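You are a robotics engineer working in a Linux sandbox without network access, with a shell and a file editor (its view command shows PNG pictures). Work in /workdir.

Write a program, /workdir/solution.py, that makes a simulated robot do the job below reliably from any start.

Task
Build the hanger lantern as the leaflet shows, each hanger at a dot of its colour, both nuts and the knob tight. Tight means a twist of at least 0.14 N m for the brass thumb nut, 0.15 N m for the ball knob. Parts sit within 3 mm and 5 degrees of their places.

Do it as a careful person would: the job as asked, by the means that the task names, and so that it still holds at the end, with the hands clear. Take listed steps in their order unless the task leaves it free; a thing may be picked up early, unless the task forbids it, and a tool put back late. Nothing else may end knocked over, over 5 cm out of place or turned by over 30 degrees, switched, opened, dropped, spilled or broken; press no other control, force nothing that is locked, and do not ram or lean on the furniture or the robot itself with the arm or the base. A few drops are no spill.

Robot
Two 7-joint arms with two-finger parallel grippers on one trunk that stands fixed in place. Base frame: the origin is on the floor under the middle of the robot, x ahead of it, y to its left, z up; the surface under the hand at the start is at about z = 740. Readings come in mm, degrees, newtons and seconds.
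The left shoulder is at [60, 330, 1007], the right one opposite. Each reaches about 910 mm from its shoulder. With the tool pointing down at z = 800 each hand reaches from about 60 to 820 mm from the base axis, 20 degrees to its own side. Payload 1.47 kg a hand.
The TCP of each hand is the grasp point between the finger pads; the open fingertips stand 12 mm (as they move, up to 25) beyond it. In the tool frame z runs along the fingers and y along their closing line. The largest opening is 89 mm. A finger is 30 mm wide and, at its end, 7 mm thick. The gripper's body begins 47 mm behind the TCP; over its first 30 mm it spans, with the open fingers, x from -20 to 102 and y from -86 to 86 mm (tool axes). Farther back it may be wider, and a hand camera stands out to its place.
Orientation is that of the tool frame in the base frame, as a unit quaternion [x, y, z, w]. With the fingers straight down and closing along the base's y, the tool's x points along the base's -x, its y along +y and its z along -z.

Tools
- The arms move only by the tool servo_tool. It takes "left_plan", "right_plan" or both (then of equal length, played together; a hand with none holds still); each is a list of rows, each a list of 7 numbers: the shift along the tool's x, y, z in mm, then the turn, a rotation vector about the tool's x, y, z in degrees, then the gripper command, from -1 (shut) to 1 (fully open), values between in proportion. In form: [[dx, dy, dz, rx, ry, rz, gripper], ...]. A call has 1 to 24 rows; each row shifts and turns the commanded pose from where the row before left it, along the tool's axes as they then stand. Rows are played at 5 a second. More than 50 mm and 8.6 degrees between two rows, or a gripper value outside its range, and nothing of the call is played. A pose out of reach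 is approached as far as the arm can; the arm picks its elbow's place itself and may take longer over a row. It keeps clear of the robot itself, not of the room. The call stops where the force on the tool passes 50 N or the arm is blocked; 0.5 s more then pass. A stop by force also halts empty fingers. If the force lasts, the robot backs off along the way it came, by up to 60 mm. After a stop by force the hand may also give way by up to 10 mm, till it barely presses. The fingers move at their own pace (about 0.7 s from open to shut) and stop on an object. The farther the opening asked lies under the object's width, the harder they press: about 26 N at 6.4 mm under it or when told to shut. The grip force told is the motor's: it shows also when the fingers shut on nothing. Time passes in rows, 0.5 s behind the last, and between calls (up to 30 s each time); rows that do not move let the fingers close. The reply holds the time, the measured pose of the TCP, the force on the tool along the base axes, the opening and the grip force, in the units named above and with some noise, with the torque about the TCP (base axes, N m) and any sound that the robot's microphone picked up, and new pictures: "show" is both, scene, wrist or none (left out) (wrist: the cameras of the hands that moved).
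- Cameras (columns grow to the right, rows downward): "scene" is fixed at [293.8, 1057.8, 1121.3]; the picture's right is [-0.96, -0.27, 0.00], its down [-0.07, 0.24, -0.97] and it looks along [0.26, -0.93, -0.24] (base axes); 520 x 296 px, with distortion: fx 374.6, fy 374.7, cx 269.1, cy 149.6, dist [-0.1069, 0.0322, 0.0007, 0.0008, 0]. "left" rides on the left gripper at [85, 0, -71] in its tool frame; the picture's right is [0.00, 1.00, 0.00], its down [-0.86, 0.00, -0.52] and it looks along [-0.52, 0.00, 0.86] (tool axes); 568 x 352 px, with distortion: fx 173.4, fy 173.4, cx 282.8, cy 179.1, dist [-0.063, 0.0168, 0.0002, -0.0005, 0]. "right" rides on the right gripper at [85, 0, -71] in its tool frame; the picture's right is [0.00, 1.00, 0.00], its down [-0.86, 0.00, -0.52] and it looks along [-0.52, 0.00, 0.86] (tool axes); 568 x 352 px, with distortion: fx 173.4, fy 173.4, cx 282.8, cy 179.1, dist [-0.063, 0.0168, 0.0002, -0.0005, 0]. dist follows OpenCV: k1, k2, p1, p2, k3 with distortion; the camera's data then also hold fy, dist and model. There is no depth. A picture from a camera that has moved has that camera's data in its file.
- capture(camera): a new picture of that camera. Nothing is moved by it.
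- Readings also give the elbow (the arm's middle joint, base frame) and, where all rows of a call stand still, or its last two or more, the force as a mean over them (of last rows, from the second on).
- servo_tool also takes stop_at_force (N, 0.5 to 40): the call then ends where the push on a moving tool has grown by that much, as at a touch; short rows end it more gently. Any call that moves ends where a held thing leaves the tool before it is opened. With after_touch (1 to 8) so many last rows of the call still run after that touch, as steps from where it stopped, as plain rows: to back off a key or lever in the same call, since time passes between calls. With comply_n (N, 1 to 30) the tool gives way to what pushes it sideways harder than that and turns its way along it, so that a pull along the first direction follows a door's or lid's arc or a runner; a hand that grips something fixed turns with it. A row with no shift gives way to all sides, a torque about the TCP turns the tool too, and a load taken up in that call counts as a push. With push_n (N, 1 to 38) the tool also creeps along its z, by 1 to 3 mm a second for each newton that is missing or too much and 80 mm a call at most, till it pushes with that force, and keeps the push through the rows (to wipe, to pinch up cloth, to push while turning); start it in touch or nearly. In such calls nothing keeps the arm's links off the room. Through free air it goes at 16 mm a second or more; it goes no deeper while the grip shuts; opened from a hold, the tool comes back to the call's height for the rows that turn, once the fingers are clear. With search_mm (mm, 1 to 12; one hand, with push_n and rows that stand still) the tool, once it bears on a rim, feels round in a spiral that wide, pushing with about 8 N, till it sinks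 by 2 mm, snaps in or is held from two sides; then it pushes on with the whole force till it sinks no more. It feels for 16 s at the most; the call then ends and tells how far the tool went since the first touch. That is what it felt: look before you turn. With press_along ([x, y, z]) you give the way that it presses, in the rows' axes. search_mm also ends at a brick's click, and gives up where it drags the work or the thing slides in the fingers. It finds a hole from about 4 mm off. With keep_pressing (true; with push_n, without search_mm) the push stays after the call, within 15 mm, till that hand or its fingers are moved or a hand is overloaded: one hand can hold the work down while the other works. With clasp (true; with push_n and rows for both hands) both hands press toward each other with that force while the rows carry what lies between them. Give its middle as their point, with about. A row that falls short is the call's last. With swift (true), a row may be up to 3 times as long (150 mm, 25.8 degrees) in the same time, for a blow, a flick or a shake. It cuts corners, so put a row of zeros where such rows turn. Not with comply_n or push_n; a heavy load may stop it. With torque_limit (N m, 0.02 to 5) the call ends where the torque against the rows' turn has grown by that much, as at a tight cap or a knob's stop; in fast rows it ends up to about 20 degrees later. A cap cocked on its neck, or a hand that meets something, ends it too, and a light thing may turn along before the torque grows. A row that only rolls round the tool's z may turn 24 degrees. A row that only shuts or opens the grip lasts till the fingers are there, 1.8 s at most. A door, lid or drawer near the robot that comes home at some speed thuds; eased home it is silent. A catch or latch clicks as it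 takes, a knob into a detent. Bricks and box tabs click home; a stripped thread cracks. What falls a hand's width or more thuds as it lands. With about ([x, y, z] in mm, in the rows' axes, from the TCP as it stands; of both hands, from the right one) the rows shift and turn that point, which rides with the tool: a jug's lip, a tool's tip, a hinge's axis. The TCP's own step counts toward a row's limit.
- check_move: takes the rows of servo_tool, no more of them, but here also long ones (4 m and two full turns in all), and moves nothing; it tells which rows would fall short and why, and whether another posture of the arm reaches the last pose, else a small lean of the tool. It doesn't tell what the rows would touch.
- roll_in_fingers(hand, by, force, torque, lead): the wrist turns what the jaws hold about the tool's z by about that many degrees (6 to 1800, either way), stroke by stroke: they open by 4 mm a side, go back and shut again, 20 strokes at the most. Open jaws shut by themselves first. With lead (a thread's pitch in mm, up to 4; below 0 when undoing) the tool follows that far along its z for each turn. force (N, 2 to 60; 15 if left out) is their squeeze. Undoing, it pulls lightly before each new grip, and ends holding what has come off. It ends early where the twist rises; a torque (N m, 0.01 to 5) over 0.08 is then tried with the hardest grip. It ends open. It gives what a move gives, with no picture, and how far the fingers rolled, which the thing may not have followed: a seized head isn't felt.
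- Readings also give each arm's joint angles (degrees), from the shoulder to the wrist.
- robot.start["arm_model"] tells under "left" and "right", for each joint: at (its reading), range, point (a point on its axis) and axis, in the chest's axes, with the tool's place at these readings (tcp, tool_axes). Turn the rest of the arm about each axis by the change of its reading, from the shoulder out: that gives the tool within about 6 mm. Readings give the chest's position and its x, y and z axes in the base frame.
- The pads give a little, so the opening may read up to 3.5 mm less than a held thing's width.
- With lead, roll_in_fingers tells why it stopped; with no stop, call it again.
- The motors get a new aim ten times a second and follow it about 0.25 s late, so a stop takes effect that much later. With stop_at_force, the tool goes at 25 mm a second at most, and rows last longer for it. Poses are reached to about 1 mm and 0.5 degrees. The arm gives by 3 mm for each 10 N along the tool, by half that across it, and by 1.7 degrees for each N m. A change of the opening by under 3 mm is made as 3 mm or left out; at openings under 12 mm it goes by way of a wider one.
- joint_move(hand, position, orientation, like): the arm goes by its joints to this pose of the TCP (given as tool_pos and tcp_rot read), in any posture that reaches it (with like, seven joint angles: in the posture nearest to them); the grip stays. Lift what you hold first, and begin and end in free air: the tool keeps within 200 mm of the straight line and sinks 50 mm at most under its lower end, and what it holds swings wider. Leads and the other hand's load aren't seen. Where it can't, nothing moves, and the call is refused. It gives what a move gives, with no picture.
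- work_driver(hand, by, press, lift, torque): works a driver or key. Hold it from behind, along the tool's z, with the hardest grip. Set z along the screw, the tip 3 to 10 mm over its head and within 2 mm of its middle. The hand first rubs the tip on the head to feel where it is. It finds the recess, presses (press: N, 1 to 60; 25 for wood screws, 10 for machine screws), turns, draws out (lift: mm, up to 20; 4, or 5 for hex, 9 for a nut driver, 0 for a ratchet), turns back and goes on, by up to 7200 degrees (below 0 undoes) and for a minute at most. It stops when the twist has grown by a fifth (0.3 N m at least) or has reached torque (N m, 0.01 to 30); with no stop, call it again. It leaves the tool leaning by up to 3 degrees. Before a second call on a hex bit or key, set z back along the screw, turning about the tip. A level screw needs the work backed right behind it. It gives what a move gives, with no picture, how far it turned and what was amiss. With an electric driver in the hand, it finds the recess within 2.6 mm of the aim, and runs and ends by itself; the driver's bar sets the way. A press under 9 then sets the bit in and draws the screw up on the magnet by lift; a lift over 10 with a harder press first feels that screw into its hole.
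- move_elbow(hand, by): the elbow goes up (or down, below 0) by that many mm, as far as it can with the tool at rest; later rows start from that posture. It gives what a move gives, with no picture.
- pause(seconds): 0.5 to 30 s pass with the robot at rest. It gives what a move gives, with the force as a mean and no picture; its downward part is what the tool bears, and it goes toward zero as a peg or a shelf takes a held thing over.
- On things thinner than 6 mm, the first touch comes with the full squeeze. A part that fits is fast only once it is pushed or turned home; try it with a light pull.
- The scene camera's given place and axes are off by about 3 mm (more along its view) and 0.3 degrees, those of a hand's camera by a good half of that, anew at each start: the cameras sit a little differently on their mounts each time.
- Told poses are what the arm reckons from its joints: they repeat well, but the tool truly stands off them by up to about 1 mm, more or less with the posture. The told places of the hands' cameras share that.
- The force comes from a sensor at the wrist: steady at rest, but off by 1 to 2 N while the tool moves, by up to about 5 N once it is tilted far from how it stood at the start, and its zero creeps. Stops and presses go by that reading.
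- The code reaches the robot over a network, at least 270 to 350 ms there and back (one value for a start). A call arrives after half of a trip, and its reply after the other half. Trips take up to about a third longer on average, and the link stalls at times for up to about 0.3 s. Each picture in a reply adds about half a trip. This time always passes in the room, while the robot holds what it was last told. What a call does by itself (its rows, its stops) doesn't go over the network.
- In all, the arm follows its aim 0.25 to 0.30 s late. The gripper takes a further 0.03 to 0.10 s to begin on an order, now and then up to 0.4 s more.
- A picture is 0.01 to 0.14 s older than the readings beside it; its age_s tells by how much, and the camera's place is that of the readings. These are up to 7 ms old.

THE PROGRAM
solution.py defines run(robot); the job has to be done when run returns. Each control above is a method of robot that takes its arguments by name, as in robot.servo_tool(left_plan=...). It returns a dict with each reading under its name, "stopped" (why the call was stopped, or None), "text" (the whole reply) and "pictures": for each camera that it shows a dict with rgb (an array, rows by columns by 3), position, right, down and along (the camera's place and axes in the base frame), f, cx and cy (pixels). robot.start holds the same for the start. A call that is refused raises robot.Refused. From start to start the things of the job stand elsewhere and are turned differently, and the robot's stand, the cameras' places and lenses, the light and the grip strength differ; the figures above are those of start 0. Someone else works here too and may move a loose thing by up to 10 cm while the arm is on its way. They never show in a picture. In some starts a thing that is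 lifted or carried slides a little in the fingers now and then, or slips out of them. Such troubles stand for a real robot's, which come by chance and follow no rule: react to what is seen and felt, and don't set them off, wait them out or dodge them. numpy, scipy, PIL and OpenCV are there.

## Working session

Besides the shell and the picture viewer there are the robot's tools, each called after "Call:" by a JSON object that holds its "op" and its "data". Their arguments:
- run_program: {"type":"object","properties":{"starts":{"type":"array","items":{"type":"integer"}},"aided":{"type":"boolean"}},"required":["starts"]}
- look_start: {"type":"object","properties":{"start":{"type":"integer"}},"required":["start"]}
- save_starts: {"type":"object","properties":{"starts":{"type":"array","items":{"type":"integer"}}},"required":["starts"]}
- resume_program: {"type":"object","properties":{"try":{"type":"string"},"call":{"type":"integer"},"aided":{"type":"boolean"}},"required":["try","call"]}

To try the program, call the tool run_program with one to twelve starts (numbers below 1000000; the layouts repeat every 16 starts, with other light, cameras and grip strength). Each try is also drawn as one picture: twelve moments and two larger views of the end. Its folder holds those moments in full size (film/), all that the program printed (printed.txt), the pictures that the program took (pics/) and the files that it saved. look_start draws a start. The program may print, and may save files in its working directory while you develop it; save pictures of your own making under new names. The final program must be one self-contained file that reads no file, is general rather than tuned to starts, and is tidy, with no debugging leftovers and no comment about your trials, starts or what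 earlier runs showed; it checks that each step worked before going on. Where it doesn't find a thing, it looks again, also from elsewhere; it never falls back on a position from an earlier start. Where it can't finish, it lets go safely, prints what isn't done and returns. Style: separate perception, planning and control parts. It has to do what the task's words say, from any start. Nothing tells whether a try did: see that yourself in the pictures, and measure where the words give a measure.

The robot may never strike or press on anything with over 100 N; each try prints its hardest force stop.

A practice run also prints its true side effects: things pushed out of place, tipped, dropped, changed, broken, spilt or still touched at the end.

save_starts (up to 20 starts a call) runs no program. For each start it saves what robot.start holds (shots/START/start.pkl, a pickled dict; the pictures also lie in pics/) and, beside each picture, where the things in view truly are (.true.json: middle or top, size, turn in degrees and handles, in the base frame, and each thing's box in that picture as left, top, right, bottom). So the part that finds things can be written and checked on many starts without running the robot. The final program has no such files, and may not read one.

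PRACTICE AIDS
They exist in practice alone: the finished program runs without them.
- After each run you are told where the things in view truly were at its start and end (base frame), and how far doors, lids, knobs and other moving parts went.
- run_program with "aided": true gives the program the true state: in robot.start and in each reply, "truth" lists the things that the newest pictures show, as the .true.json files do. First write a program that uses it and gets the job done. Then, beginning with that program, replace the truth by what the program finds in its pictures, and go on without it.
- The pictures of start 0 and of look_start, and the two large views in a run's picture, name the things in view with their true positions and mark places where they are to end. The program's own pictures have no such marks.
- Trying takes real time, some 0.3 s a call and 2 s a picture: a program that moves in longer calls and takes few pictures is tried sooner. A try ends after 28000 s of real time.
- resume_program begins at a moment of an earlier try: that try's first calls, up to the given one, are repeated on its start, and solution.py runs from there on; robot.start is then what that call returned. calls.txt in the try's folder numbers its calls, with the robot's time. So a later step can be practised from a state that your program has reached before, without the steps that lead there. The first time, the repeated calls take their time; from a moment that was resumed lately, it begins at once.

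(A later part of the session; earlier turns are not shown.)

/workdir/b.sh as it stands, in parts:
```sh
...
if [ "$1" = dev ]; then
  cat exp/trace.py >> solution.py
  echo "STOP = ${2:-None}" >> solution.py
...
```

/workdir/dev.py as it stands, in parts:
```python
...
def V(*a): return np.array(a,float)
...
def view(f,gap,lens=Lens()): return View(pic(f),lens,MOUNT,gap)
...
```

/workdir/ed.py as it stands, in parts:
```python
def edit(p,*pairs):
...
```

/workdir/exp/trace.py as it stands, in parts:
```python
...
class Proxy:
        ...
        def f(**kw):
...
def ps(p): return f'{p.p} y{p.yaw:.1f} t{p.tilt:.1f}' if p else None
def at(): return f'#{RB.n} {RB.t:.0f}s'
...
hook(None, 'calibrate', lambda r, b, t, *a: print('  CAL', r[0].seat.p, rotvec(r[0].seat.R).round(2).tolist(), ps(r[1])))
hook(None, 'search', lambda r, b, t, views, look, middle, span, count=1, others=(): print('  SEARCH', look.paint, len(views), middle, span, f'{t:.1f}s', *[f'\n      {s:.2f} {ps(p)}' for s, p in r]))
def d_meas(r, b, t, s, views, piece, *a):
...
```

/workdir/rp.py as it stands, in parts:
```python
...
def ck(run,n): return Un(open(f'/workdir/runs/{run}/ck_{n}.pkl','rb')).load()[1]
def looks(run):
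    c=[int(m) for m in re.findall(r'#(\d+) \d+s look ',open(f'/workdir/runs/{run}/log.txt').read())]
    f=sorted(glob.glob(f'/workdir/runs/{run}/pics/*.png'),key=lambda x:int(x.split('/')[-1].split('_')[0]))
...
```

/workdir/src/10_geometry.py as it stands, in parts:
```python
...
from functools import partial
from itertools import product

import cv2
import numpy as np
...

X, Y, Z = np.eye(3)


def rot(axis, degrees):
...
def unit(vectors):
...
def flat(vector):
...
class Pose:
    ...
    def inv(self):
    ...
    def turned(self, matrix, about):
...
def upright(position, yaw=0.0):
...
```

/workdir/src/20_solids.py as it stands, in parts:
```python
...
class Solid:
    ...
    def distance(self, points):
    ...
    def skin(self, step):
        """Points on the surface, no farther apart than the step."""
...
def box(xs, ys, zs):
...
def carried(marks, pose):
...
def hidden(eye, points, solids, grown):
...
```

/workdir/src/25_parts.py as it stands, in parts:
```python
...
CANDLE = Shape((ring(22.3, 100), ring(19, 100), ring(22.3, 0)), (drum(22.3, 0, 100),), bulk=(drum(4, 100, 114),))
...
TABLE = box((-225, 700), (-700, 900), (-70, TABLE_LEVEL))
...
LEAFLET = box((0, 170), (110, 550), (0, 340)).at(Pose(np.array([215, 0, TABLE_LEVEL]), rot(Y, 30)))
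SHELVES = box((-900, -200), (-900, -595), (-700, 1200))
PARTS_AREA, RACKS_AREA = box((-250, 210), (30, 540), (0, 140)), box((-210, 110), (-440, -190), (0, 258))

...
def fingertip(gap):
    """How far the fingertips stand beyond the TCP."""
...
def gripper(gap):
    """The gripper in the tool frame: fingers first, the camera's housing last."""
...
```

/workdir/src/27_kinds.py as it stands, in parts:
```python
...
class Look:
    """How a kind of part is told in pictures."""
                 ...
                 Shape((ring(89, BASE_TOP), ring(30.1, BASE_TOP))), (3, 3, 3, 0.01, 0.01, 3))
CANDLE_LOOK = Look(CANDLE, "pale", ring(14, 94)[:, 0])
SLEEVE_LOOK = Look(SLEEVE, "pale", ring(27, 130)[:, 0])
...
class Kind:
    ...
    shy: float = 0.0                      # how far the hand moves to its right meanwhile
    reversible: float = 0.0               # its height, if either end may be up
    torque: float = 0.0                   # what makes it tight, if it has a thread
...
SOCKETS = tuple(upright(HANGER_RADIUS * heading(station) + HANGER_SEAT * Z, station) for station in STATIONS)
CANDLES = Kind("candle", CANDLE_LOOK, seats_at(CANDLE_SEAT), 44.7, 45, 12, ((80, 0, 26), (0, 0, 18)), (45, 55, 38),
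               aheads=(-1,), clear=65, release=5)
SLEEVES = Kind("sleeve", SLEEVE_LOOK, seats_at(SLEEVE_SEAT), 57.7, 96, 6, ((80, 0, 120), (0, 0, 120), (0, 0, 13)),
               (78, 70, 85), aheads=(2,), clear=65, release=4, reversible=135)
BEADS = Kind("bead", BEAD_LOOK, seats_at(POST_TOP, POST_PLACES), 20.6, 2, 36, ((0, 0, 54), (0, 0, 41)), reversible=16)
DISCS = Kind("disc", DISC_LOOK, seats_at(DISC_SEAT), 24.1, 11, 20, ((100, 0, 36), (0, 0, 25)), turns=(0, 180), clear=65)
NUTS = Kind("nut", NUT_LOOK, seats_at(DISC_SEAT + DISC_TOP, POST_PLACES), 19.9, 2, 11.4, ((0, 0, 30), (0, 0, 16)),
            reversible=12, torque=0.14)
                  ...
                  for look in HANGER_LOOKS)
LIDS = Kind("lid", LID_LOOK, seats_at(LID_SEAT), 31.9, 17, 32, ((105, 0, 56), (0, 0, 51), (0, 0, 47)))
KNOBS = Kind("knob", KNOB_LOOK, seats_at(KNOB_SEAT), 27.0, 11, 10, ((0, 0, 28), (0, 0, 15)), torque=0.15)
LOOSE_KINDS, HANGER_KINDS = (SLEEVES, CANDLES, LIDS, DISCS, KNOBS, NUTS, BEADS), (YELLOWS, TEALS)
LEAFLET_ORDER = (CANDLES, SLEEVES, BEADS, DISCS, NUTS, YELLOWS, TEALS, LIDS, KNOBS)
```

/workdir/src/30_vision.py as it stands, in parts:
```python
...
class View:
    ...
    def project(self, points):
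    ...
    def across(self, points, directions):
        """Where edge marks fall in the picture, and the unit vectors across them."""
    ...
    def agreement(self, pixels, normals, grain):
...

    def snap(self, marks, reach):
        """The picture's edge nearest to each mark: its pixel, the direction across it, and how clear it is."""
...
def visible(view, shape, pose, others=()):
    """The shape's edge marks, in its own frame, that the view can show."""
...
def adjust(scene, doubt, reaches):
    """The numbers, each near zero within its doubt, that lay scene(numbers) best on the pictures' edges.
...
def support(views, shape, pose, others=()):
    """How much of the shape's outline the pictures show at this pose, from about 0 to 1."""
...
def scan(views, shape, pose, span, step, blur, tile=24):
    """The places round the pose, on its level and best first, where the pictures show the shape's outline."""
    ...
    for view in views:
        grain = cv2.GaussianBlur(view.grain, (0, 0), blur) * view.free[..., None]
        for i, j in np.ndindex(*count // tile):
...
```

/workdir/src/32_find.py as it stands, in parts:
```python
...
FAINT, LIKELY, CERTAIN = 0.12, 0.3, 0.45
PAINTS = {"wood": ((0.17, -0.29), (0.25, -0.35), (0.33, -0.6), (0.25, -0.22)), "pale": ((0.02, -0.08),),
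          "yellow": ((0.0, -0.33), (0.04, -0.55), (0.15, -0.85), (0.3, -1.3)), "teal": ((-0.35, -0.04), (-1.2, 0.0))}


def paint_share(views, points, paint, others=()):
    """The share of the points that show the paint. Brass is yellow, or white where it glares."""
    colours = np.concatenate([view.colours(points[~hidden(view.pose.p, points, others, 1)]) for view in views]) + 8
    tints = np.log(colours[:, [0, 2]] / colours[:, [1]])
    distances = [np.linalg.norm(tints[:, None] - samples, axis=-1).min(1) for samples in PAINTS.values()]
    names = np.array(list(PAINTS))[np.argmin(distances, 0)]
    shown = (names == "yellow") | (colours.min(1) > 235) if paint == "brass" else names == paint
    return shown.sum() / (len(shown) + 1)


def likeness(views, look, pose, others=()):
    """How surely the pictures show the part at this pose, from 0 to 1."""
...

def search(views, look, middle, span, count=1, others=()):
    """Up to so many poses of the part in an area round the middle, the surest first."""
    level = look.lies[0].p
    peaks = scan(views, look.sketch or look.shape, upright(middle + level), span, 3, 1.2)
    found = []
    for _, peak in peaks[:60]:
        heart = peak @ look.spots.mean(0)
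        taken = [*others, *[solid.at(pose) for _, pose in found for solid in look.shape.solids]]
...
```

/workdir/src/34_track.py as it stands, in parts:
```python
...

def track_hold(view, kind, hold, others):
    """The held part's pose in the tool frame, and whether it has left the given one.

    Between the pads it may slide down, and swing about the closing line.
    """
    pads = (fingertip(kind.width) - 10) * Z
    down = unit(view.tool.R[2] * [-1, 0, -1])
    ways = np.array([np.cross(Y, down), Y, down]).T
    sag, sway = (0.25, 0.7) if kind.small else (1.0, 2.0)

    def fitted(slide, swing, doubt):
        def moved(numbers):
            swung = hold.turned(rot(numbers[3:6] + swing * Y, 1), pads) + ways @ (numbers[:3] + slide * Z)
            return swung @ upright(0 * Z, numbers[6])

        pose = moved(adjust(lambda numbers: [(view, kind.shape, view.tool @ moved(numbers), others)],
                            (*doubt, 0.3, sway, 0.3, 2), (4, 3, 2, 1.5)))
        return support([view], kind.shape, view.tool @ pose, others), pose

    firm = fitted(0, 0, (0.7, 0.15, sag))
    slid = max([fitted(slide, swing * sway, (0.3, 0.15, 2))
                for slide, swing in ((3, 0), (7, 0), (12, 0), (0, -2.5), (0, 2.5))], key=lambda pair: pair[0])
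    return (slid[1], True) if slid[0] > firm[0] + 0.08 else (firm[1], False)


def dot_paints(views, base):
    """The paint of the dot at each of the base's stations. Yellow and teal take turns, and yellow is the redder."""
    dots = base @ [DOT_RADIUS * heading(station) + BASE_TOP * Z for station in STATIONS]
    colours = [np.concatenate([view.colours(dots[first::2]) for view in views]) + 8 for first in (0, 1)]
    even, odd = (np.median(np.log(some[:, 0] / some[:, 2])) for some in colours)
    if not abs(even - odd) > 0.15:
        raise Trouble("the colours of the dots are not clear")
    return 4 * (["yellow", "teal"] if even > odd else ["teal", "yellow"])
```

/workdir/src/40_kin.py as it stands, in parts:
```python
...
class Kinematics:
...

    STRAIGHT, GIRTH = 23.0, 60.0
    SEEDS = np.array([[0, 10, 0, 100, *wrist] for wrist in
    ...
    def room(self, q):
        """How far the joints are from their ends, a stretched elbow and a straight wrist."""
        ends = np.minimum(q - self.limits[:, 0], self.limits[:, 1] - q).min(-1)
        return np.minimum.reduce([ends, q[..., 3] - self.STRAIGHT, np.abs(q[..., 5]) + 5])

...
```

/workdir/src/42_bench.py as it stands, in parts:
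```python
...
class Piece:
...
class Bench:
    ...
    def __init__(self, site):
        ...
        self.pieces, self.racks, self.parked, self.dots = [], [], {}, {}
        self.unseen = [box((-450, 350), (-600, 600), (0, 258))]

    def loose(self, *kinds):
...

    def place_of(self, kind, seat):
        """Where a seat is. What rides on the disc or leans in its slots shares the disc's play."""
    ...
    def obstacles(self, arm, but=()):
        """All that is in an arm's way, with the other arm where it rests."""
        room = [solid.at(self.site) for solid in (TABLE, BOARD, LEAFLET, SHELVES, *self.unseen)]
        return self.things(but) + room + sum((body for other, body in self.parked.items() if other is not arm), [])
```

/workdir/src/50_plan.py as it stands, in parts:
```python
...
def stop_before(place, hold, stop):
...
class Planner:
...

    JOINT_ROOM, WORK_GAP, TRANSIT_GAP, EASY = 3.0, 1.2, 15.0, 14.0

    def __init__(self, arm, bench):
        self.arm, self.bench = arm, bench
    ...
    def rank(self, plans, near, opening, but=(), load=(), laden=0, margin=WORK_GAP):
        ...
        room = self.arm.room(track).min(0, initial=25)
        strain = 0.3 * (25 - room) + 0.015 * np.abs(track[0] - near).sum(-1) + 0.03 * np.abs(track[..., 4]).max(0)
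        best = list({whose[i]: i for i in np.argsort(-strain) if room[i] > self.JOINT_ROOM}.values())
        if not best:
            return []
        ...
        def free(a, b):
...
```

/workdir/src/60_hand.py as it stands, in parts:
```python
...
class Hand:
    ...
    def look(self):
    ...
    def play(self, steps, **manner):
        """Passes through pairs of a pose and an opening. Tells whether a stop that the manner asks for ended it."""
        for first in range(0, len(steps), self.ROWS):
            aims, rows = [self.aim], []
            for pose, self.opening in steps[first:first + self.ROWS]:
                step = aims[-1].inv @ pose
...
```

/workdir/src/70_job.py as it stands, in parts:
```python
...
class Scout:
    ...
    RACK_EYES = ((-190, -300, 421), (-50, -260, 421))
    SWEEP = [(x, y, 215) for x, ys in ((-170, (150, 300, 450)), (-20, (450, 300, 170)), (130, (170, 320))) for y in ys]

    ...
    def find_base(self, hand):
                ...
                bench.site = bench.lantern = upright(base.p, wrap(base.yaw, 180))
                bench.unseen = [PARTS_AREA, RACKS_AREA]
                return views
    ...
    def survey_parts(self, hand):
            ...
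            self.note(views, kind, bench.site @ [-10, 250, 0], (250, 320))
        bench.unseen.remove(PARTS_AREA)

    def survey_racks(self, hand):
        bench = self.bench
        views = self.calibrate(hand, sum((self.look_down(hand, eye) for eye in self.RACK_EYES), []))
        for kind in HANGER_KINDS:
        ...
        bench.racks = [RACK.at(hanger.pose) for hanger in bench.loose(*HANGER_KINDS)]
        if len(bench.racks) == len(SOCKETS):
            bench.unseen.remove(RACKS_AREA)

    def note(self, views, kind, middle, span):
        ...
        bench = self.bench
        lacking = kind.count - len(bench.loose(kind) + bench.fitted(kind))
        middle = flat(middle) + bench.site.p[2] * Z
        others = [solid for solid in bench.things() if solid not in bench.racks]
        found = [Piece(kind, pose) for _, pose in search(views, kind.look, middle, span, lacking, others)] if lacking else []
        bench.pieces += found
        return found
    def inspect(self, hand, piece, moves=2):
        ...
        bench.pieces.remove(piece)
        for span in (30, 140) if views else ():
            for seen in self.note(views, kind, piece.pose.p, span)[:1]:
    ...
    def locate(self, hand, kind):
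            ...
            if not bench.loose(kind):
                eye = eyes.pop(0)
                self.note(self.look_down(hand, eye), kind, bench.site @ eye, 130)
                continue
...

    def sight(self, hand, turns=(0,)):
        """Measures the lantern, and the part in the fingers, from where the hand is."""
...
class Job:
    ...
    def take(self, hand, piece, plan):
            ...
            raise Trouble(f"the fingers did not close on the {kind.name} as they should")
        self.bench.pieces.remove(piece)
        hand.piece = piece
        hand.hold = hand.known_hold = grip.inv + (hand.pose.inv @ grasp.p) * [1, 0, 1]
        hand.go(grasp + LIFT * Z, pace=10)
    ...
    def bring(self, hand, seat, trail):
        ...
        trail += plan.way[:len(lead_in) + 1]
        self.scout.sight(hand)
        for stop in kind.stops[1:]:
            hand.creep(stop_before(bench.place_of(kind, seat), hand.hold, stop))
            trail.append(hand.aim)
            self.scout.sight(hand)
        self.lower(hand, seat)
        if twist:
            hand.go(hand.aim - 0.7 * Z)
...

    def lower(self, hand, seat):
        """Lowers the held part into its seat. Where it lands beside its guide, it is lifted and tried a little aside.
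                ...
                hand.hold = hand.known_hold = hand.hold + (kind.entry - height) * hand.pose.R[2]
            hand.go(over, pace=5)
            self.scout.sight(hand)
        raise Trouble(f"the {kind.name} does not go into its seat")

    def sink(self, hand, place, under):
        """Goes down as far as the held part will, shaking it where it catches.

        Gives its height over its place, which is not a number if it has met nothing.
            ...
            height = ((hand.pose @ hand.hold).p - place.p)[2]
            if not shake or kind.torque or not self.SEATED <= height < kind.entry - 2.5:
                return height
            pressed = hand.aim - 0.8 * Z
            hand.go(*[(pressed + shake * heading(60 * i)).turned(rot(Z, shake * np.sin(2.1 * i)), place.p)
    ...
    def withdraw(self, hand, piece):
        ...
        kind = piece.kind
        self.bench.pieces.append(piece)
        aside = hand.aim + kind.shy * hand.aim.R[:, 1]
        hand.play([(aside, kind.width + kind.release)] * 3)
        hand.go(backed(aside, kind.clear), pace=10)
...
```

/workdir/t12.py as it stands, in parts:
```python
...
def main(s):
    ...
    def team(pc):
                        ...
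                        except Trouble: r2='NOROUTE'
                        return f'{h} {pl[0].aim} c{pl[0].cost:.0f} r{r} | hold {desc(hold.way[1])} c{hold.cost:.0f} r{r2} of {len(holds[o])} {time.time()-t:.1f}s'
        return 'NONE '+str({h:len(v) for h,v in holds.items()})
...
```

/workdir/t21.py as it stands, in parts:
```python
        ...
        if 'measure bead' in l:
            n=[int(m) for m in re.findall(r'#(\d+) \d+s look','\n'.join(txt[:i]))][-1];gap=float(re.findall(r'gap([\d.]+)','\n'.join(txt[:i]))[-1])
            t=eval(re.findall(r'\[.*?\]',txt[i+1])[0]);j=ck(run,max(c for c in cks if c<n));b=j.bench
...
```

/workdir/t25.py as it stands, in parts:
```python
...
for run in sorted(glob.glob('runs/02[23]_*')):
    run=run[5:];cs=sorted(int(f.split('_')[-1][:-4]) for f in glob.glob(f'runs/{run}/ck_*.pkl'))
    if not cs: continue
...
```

```bash
cd /workdir && cat > /tmp/e.py <<'EOF'
from ed import edit
edit('src/25_parts.py',('CANDLE_LOOK = Look(CANDLE, "pale"','CANDLE_LOOK = Look(CANDLE, "cream"'),
('''SHELVES = box((-900, -200), (-900, -595), (-700, 1200))''','''SHELF_FRONT = -595.0
SHELVES = box((-900, -200), (-1200, SHELF_FRONT), (-700, 1200))'''))
edit('src/32_find.py',(('PAINTS = {','def likeness'),'''PAINTS = {"wood": ((0.17, -0.29), (0.25, -0.35), (0.33, -0.6), (0.25, -0.22)), "pale": ((0.02, -0.08),),
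          "yellow": ((0.0, -0.33), (0.04, -0.55), (0.15, -0.85), (0.3, -1.3)), "teal": ((-0.35, -0.04), (-1.2, 0.0))}
BLENDS = {"cream": ("pale", "wood"), "brass": ("yellow",)}


def paint_share(views, points, paint, others=()):
    """The share of the points that show the paint about as well as any other. Brass may also glare white."""
    colours = np.concatenate([view.colours(points[~hidden(view.pose.p, points, others, 1)]) for view in views]) + 8
    tints = np.log(colours[:, [0, 2]] / colours[:, [1]])
    off = {name: np.linalg.norm(tints[:, None] - samples, axis=-1).min(1) for name, samples in PAINTS.items()}
    shown = np.min([off[name] for name in BLENDS.get(paint, [paint])], 0) < np.min(list(off.values()), 0) + 0.05
    return (shown | (paint == "brass") & (colours.min(1) > 235)).sum() / (len(shown) + 1)


'''),
('''def search(views, look, middle, span, count=1, others=()):
    """Up to so many poses of the part in an area round the middle, the surest first."""
    level = look.lies[0].p
    peaks = scan(views, look.sketch or look.shape, upright(middle + level), span, 3, 1.2)
    found = []
    for _, peak in peaks[:60]:
''','''def search(views, look, middle, span, count=1, others=(), table=None):
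    """Up to so many poses of the part in an area round the middle and over the table, the surest first."""
    level = look.lies[0].p
    peaks = scan(views, look.sketch or look.shape, upright(middle + level), span, 3, 1.2)
    peaks = [peak for _, peak in peaks if not table or table.distance(flat(peak.p) + table.pose.p[2] * Z) < 0]
    found = []
    for peak in peaks[:60]:
'''))
edit('src/30_vision.py',
('''    def snap(self, marks, reach):''','''    def blurred(self, blur):
        return cv2.GaussianBlur(self.grain, (0, 0), blur) * self.free[..., None]

    def snap(self, marks, reach):'''),
('grain = cv2.GaussianBlur(view.grain, (0, 0), blur) * view.free[..., None]','grain = view.blurred(blur)'))
edit('src/34_track.py',(('def track_hold','def dot_paints'),'''def track_hold(view, kind, hold, others):
    """The held part's pose in the tool frame, and whether it has left the given one.

    Between the pads it may slide, mostly down, and swing about the closing line.
    """
    pads = (fingertip(kind.width) - 10) * Z
    down = unit(view.tool.R[2] * [-1, 0, -1])
    ways = np.array([np.cross(Y, down), Y, down]).T
    sag, sway = (0.25, 0.7) if kind.small else (1.0, 2.0)

    def fitted(guess, doubt):
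        def moved(numbers):
            return (guess.turned(rot(numbers[3:6], 1), pads) + ways @ numbers[:3]) @ upright(0 * Z, numbers[6])

        pose = moved(adjust(lambda numbers: [(view, kind.shape, view.tool @ moved(numbers), others)],
                            (*doubt, 0.3, sway, 0.3, 2), (4, 3, 2, 1.5)))
        return support([view], kind.shape, view.tool @ pose, others), pose

    shifts = np.array(list(product(np.arange(-6, 7, 1.5), [0], np.arange(-4.5, 25 * sag + 6, 1.5)))) @ ways.T
    grain, guesses = view.blurred(1.0), []
    for swing in np.arange(-5, 5.1, 0.5) * sway:
        swung = hold.turned(rot(Y, swing), pads)
        marks = carried(visible(view, kind.shape, view.tool @ swung, None), view.tool @ swung)
        pixels = view.project(marks[:, 0] + shifts[:, None] @ view.tool.R.T)
        scores = view.agreement(pixels, view.across(marks[:, 0], marks[:, 1])[1], grain).mean(-1)
        guesses.append((scores.max() - 0.002 * abs(swing), swung + shifts[scores.argmax()]))
    firm = fitted(hold, (0.7, 0.15, sag))
    slid = max([fitted(guess, (0.7, 0.15, 1)) for _, guess in sorted(guesses, key=first)[-3:]], key=first)
    return (slid[1], True) if slid[0] > firm[0] + 0.08 else (firm[1], False)


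'''))
edit('src/10_geometry.py',('from itertools import product\n','from itertools import product\nfrom operator import itemgetter\n'),
('X, Y, Z = np.eye(3)\n','X, Y, Z = np.eye(3)\nfirst = itemgetter(0)\n'))
edit('src/34_track.py',('for first in (0, 1)]','for start in (0, 1)]'),('dots[first::2]','dots[start::2]'))
edit('src/60_hand.py',('for first in range(0, len(steps), self.ROWS)','for start in range(0, len(steps), self.ROWS)'),('steps[first:first + self.ROWS]','steps[start:start + self.ROWS]'))
edit('src/27_kinds.py',('''    reversible: float''','''    covers: bool = False                  # whether it hides the lantern from the camera once it is over its seat
    reversible: float'''),('turns=(0, 180), clear=65)','turns=(0, 180),\n             clear=65, covers=True)'),('(0, 0, 47)))','(0, 0, 47)), covers=True)'))
edit('src/40_kin.py',('STRAIGHT, GIRTH = 23.0, 60.0','STRAIGHT, FOLDED, GIRTH = 23.0, 162.0, 60.0'),
('a stretched elbow and a straight wrist','a stretched or folded elbow and a straight wrist'),
('[ends, q[..., 3] - self.STRAIGHT,','[ends, q[..., 3] - self.STRAIGHT, self.FOLDED - q[..., 3],'))
edit('src/50_plan.py',('''+ 0.03 * np.abs(track[..., 4]).max(0)
''','''+ 0.03 * np.abs(track[..., 4]).max(0)
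        strain += (self.LADEN_FLIP if load else self.FLIP) * (track[0, :, 5] * near[5] < 0)
'''),('''EASY = 3.0, 1.2, 15.0, 14.0
''','''EASY = 3.0, 1.2, 15.0, 14.0
    FLIP, LADEN_FLIP = 1.0, 10.0           # what it costs to turn the wrist over on the way to a plan
'''))
edit('src/70_job.py',
('''    SWEEP = [(x, y, 215) for x, ys in''','''    SWEEP = [(x, y, 0) for x, ys in'''),
('''    def survey_racks(self, hand):
        bench = self.bench
''','''    def leave_shelves(self, hand):
        """A hand that starts at the shelves first comes straight out of them."""
        site = self.bench.site
        nearest = min(solid.at(site.inv @ hand.pose).skin(20)[:, 1].min() for solid in gripper(hand.gap))
        if nearest < SHELF_FRONT + 5:
            hand.creep(hand.aim + (SHELF_FRONT + 10 - nearest) * site.R[:, 1])

    def survey_racks(self, hand):
        bench = self.bench
        self.leave_shelves(hand)
'''),
('''        found = [Piece(kind, pose) for _, pose in search(views, kind.look, middle, span, lacking, others)] if lacking else []
''','''        poses = search(views, kind.look, middle, span, lacking, others, TABLE.at(bench.site)) if lacking and views else []
        found = [Piece(kind, pose) for _, pose in poses]
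'''),
('''        for span in (30, 140) if views else ():''','''        for span in (30, 140):'''),
('''                eye = eyes.pop(0)
''','''                eye = eyes.pop(0) + (215 if kind.small else 320) * Z
'''),
('''    def sight(self, hand, turns=(0,)):''','''    def sight(self, hand, turns=(0,)):'''),
('''        self.scout.sight(hand)
        for stop in kind.stops[1:]:
            hand.creep(stop_before(bench.place_of(kind, seat), hand.hold, stop))
            trail.append(hand.aim)
            self.scout.sight(hand)
        self.lower(hand, seat)
''','''        self.approach(hand, seat, trail)
        self.lower(hand, seat)
'''),
('''    def lower(self, hand, seat):''','''    def approach(self, hand, seat, trail):
        """Goes from the first stop before the seat to the last, and measures at each."""
        kind = hand.piece.kind
        self.scout.sight(hand)
        for stop in kind.stops[1:]:
            hand.creep(stop_before(self.bench.place_of(kind, seat), hand.hold, stop))
            trail.append(hand.aim)
            (self.scout.sight_hold if kind.covers else self.scout.sight)(hand)

    def lower(self, hand, seat):'''),
('''            hand.go(over, pace=5)
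            self.scout.sight(hand)
''','''            hand.go(over, pace=5)
            if kind.covers:
                hand.go(*[stop_before(place, hand.hold, stop) for stop in kind.stops[::-1]], pace=12)
                self.approach(hand, seat, [])
            else:
                self.scout.sight(hand)
'''),
('''            if not shake or kind.torque or not self.SEATED <= height < kind.entry - 2.5:
                return height
''','''            on_rim = shake == 0.8 and kind not in HANGER_KINDS
            if not shake or kind.torque or not self.SEATED <= height < kind.entry + (1.5 if on_rim else -2.5):
                return height
'''))
edit('src/42_bench.py',('''        self.unseen = [box((-450, 350), (-600, 600), (0, 258))]
''','''        self.base_seen, self.in_hand = False, []
'''),
('''    def place_of(self''','''    def lacking(self, kind):
        return kind.count - sum(piece.kind is kind for piece in self.pieces + self.in_hand)

    def unseen(self):
        """Where things may stand that are not known yet, or no longer."""
        if not self.base_seen:
            return [WHOLE_AREA]
        return [area for area, kinds in ((PARTS_AREA, (CANDLES, SLEEVES)), (RACKS_AREA, HANGER_KINDS))
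                if any(map(self.lacking, kinds))]

    def place_of(self'''),('*self.unseen)]','*self.unseen())]'))
edit('src/25_parts.py',('PARTS_AREA, RACKS_AREA =','WHOLE_AREA = box((-450, 350), (-600, 600), (0, 258))\nPARTS_AREA, RACKS_AREA ='))
edit('src/70_job.py',('bench.unseen = [PARTS_AREA, RACKS_AREA]','bench.base_seen = True'),('        bench.unseen.remove(PARTS_AREA)\n',''),
('''        if len(bench.racks) == len(SOCKETS):
            bench.unseen.remove(RACKS_AREA)
''',''),('lacking = kind.count - len(bench.loose(kind) + bench.fitted(kind))','lacking = bench.lacking(kind)'),
('''        self.bench.pieces.remove(piece)
        hand.piece = piece
''','''        self.bench.pieces.remove(piece)
        self.bench.in_hand, hand.piece = [piece], piece
'''),
('''        self.bench.pieces.append(piece)
        aside''','''        self.bench.pieces.append(piece)
        self.bench.in_hand = []
        aside'''))
edit('exp/trace.py',('count=1, others=(): print','count=1, others=(), table=None: print'))
EOF
PYTHONPATH=. python /tmp/e.py && cat > t26.py <<'EOF'
from rp import *
import re
# replay hold tracking over the logs
for run in sys.argv[1:]:
    L=looks(run);txt=open(f'runs/{run}/log.txt').read().split('\n');cks=sorted(int(f.split('_')[-1][:-4]) for f in glob.glob(f'runs/{run}/ck_*.pkl'))
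    known=None;out=[]
    for i,l in enumerate(txt):
        m=re.search(r'take (\w+)',l)
        if m: kind=[k for k in LEAFLET_ORDER if k.name.startswith(m[1])][0];known=None
        m=re.search(r'#(\d+) \d+s look (\w+)',l)
        if m: n,side=int(m[1]),m[2]
        m=re.search(r'gap([\d.]+)',l)
        if m: gap=float(m[1])
        m=re.search(r' hold .*sup ([\d.]+) world \[(.*?)\] y([-\d.]+) t([\d.]+)',l)
        if m:
            j=ck(run,max(c for c in cks if c<n));v=view(L[n],gap,getattr(j,side).lens);w=upright(V(*map(float,m[2].split())),float(m[3]))
            if float(m[4])>20: continue
            if known is None: known=v.tool.inv@(w+(V(0,0,16) if 'SLID' in txt[i-1] else 0))
            t=time.time();h,sl=track_hold(v,kind,known,[]);known=h if sl else known
            if sl or np.linalg.norm((v.tool@h).p-w.p)>1.2: print(run,n,kind.name,sl,ps(v.tool@h),'was',w.p,m[1],round(support([v],kind.shape,v.tool@h),2),re.sub(' +',' ',txt[i+1])[7:70],f'{time.time()-t:.1f}s')
EOF
python t26.py 023_start17 023_start25 & python t26.py 023_start19 023_start22 023_start23 & python t26.py 023_start24 023_start26 023_start31 & python t26.py 021_start0; wait
```

```text
Traceback (most recent call last):
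  File "/tmp/e.py", line 2, in <module>
    edit('src/25_parts.py',('CANDLE_LOOK = Look(CANDLE, "pale"','CANDLE_LOOK = Look(CANDLE, "cream"'),
    ~~~~^^^^^^^^^^^^^^^^^^^^^^^^^^^^^^^^^^^^^^^^^^^^^^^^^^^^^^^^^^^^^^^^^^^^^^^^^^^^^^^^^^^^^^^^^^^^^^
  File "/workdir/ed.py", line 8, in edit
    assert s.count(a)==1,(p,a,s.count(a));s=s.replace(a,b)
           ^^^^^^^^^^^^^
AssertionError: ('/workdir/src/25_parts.py', 'CANDLE_LOOK = Look(CANDLE, "pale"', 0)
python3.13: can't open file '/workdir/t26.py': [Errno 2] No such file or directory
python3.13: can't open file '/workdir/t26.py': [Errno 2] No such file or directory
python3.13: can't open file '/workdir/t26.py': [Errno 2] No such file or directory
python3.13: can't open file '/workdir/t26.py': [Errno 2] No such file or directory
```

```bash
cd /workdir && ls && wc -l src/* && cat b.sh && ls -la /tmp/e.py && cat /tmp/e.py
```

```text
__pycache__
b.sh
cal0.py
data.py
dev.py
ed.py
exp
kin0.py
lens.pkl
lg.sh
lib0.py
m1.py
m2.py
m3.py
m4.py
m5.py
mot0.py
pics
rp.py
runs
seat.pkl
sheet.py
shots
solution.py
src
start0
t1.py
t10.py
t11.py
t12.py
t13.py
t14.py
t15.py
t16.py
t17.py
t18.py
t19.py
t2.py
t20.py
t21.py
t22.py
t23.py
t24.py
t25.py
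t3.py
t4.py
t5.py
t6.py
t7.py
t8.py
t9.py
v
  109 src/10_geometry.py
  115 src/20_solids.py
  108 src/25_parts.py
  111 src/27_kinds.py
  184 src/30_vision.py
   75 src/32_find.py
   55 src/34_track.py
   76 src/40_kin.py
   78 src/42_bench.py
  248 src/50_plan.py
  168 src/60_hand.py
  449 src/70_job.py
 1776 total
#!/bin/bash
# b.sh final | b.sh dev [stop-expression] [resume-checkpoint]
cd /workdir; cat src/*.py > solution.py
if [ "$1" = dev ]; then
  cat exp/trace.py >> solution.py
  echo "STOP = ${2:-None}" >> solution.py
  echo "RESUME = '/workdir/runs/$3'" >> solution.py
  [ -f exp/patch.py ] && cat exp/patch.py >> solution.py
fi
python -c "exec(open('solution.py').read())" && wc -l solution.py
-rw-r--r-- 1 agent agent 10052 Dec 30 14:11 /tmp/e.py
from ed import edit
edit('src/25_parts.py',('CANDLE_LOOK = Look(CANDLE, "pale"','CANDLE_LOOK = Look(CANDLE, "cream"'),
('''SHELVES = box((-900, -200), (-900, -595), (-700, 1200))''','''SHELF_FRONT = -595.0
SHELVES = box((-900, -200), (-1200, SHELF_FRONT), (-700, 1200))'''))
edit('src/32_find.py',(('PAINTS = {','def likeness'),'''PAINTS = {"wood": ((0.17, -0.29), (0.25, -0.35), (0.33, -0.6), (0.25, -0.22)), "pale": ((0.02, -0.08),),
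          "yellow": ((0.0, -0.33), (0.04, -0.55), (0.15, -0.85), (0.3, -1.3)), "teal": ((-0.35, -0.04), (-1.2, 0.0))}
BLENDS = {"cream": ("pale", "wood"), "brass": ("yellow",)}


def paint_share(views, points, paint, others=()):
    """The share of the points that show the paint about as well as any other. Brass may also glare white."""
    colours = np.concatenate([view.colours(points[~hidden(view.pose.p, points, others, 1)]) for view in views]) + 8
    tints = np.log(colours[:, [0, 2]] / colours[:, [1]])
    off = {name: np.linalg.norm(tints[:, None] - samples, axis=-1).min(1) for name, samples in PAINTS.items()}
    shown = np.min([off[name] for name in BLENDS.get(paint, [paint])], 0) < np.min(list(off.values()), 0) + 0.05
    return (shown | (paint == "brass") & (colours.min(1) > 235)).sum() / (len(shown) + 1)


'''),
('''def search(views, look, middle, span, count=1, others=()):
    """Up to so many poses of the part in an area round the middle, the surest first."""
    level = look.lies[0].p
    peaks = scan(views, look.sketch or look.shape, upright(middle + level), span, 3, 1.2)
    found = []
    for _, peak in peaks[:60]:
''','''def search(views, look, middle, span, count=1, others=(), table=None):
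    """Up to so many poses of the part in an area round the middle and over the table, the surest first."""
    level = look.lies[0].p
    peaks = scan(views, look.sketch or look.shape, upright(middle + level), span, 3, 1.2)
    peaks = [peak for _, peak in peaks if not table or table.distance(flat(peak.p) + table.pose.p[2] * Z) < 0]
    found = []
    for peak in peaks[:60]:
'''))
edit('src/30_vision.py',
('''    def snap(self, marks, reach):''','''    def blurred(self, blur):
        return cv2.GaussianBlur(self.grain, (0, 0), blur) * self.free[..., None]

    def snap(self, marks, reach):'''),
('grain = cv2.GaussianBlur(view.grain, (0, 0), blur) * view.free[..., None]','grain = view.blurred(blur)'))
edit('src/34_track.py',(('def track_hold','def dot_paints'),'''def track_hold(view, kind, hold, others):
    """The held part's pose in the tool frame, and whether it has left the given one.

    Between the pads it may slide, mostly down, and swing about the closing line.
    """
    pads = (fingertip(kind.width) - 10) * Z
    down = unit(view.tool.R[2] * [-1, 0, -1])
    ways = np.array([np.cross(Y, down), Y, down]).T
    sag, sway = (0.25, 0.7) if kind.small else (1.0, 2.0)

    def fitted(guess, doubt):
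        def moved(numbers):
            return (guess.turned(rot(numbers[3:6], 1), pads) + ways @ numbers[:3]) @ upright(0 * Z, numbers[6])

        pose = moved(adjust(lambda numbers: [(view, kind.shape, view.tool @ moved(numbers), others)],
                            (*doubt, 0.3, sway, 0.3, 2), (4, 3, 2, 1.5)))
        return support([view], kind.shape, view.tool @ pose, others), pose

    shifts = np.array(list(product(np.arange(-6, 7, 1.5), [0], np.arange(-4.5, 25 * sag + 6, 1.5)))) @ ways.T
    grain, guesses = view.blurred(1.0), []
    for swing in np.arange(-5, 5.1, 0.5) * sway:
        swung = hold.turned(rot(Y, swing), pads)
        marks = carried(visible(view, kind.shape, view.tool @ swung, None), view.tool @ swung)
        pixels = view.project(marks[:, 0] + shifts[:, None] @ view.tool.R.T)
        scores = view.agreement(pixels, view.across(marks[:, 0], marks[:, 1])[1], grain).mean(-1)
        guesses.append((scores.max() - 0.002 * abs(swing), swung + shifts[scores.argmax()]))
    firm = fitted(hold, (0.7, 0.15, sag))
    slid = max([fitted(guess, (0.7, 0.15, 1)) for _, guess in sorted(guesses, key=first)[-3:]], key=first)
    return (slid[1], True) if slid[0] > firm[0] + 0.08 else (firm[1], False)


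'''))
edit('src/10_geometry.py',('from itertools import product\n','from itertools import product\nfrom operator import itemgetter\n'),
('X, Y, Z = np.eye(3)\n','X, Y, Z = np.eye(3)\nfirst = itemgetter(0)\n'))
edit('src/34_track.py',('for first in (0, 1)]','for start in (0, 1)]'),('dots[first::2]','dots[start::2]'))
edit('src/60_hand.py',('for first in range(0, len(steps), self.ROWS)','for start in range(0, len(steps), self.ROWS)'),('steps[first:first + self.ROWS]','steps[start:start + self.ROWS]'))
edit('src/27_kinds.py',('''    reversible: float''','''    covers: bool = False                  # whether it hides the lantern from the camera once it is over its seat
    reversible: float'''),('turns=(0, 180), clear=65)','turns=(0, 180),\n             clear=65, covers=True)'),('(0, 0, 47)))','(0, 0, 47)), covers=True)'))
edit('src/40_kin.py',('STRAIGHT, GIRTH = 23.0, 60.0','STRAIGHT, FOLDED, GIRTH = 23.0, 162.0, 60.0'),
('a stretched elbow and a straight wrist','a stretched or folded elbow and a straight wrist'),
('[ends, q[..., 3] - self.STRAIGHT,','[ends, q[..., 3] - self.STRAIGHT, self.FOLDED - q[..., 3],'))
edit('src/50_plan.py',('''+ 0.03 * np.abs(track[..., 4]).max(0)
''','''+ 0.03 * np.abs(track[..., 4]).max(0)
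        strain += (self.LADEN_FLIP if load else self.FLIP) * (track[0, :, 5] * near[5] < 0)
'''),('''EASY = 3.0, 1.2, 15.0, 14.0
''','''EASY = 3.0, 1.2, 15.0, 14.0
    FLIP, LADEN_FLIP = 1.0, 10.0           # what it costs to turn the wrist over on the way to a plan
'''))
edit('src/70_job.py',
('''    SWEEP = [(x, y, 215) for x, ys in''','''    SWEEP = [(x, y, 0) for x, ys in'''),
('''    def survey_racks(self, hand):
        bench = self.bench
''','''    def leave_shelves(self, hand):
        """A hand that starts at the shelves first comes straight out of them."""
        site = self.bench.site
        nearest = min(solid.at(site.inv @ hand.pose).skin(20)[:, 1].min() for solid in gripper(hand.gap))
        if nearest < SHELF_FRONT + 5:
            hand.creep(hand.aim + (SHELF_FRONT + 10 - nearest) * site.R[:, 1])

    def survey_racks(self, hand):
        bench = self.bench
        self.leave_shelves(hand)
'''),
('''        found = [Piece(kind, pose) for _, pose in search(views, kind.look, middle, span, lacking, others)] if lacking else []
''','''        poses = search(views, kind.look, middle, span, lacking, others, TABLE.at(bench.site)) if lacking and views else []
        found = [Piece(kind, pose) for _, pose in poses]
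'''),
('''        for span in (30, 140) if views else ():''','''        for span in (30, 140):'''),
('''                eye = eyes.pop(0)
''','''                eye = eyes.pop(0) + (215 if kind.small else 320) * Z
'''),
('''    def sight(self, hand, turns=(0,)):''','''    def sight(self, hand, turns=(0,)):'''),
('''        self.scout.sight(hand)
        for stop in kind.stops[1:]:
            hand.creep(stop_before(bench.place_of(kind, seat), hand.hold, stop))
            trail.append(hand.aim)
            self.scout.sight(hand)
        self.lower(hand, seat)
''','''        self.approach(hand, seat, trail)
        self.lower(hand, seat)
'''),
('''    def lower(self, hand, seat):''','''    def approach(self, hand, seat, trail):
        """Goes from the first stop before the seat to the last, and measures at each."""
        kind = hand.piece.kind
        self.scout.sight(hand)
        for stop in kind.stops[1:]:
            hand.creep(stop_before(self.bench.place_of(kind, seat), hand.hold, stop))
            trail.append(hand.aim)
            (self.scout.sight_hold if kind.covers else self.scout.sight)(hand)

    def lower(self, hand, seat):'''),
('''            hand.go(over, pace=5)
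            self.scout.sight(hand)
''','''            hand.go(over, pace=5)
            if kind.covers:
                hand.go(*[stop_before(place, hand.hold, stop) for stop in kind.stops[::-1]], pace=12)
                self.approach(hand, seat, [])
            else:
                self.scout.sight(hand)
'''),
('''            if not shake or kind.torque or not self.SEATED <= height < kind.entry - 2.5:
                return height
''','''            on_rim = shake == 0.8 and kind not in HANGER_KINDS
            if not shake or kind.torque or not self.SEATED <= height < kind.entry + (1.5 if on_rim else -2.5):
                return height
'''))
edit('src/42_bench.py',('''        self.unseen = [box((-450, 350), (-600, 600), (0, 258))]
''','''        self.base_seen, self.in_hand = False, []
'''),
('''    def place_of(self''','''    def lacking(self, kind):
        return kind.count - sum(piece.kind is kind for piece in self.pieces + self.in_hand)

    def unseen(self):
        """Where things may stand that are not known yet, or no longer."""
        if not self.base_seen:
            return [WHOLE_AREA]
        return [area for area, kinds in ((PARTS_AREA, (CANDLES, SLEEVES)), (RACKS_AREA, HANGER_KINDS))
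                if any(map(self.lacking, kinds))]

    def place_of(self'''),('*self.unseen)]','*self.unseen())]'))
edit('src/25_parts.py',('PARTS_AREA, RACKS_AREA =','WHOLE_AREA = box((-450, 350), (-600, 600), (0, 258))\nPARTS_AREA, RACKS_AREA ='))
edit('src/70_job.py',('bench.unseen = [PARTS_AREA, RACKS_AREA]','bench.base_seen = True'),('        bench.unseen.remove(PARTS_AREA)\n',''),
('''        if len(bench.racks) == len(SOCKETS):
            bench.unseen.remove(RACKS_AREA)
''',''),('lacking = kind.count - len(bench.loose(kind) + bench.fitted(kind))','lacking = bench.lacking(kind)'),
('''        self.bench.pieces.remove(piece)
        hand.piece = piece
''','''        self.bench.pieces.remove(piece)
        self.bench.in_hand, hand.piece = [piece], piece
'''),
('''        self.bench.pieces.append(piece)
        aside''','''        self.bench.pieces.append(piece)
        self.bench.in_hand = []
        aside'''))
edit('exp/trace.py',('count=1, others=(): print','count=1, others=(), table=None: print'))
```

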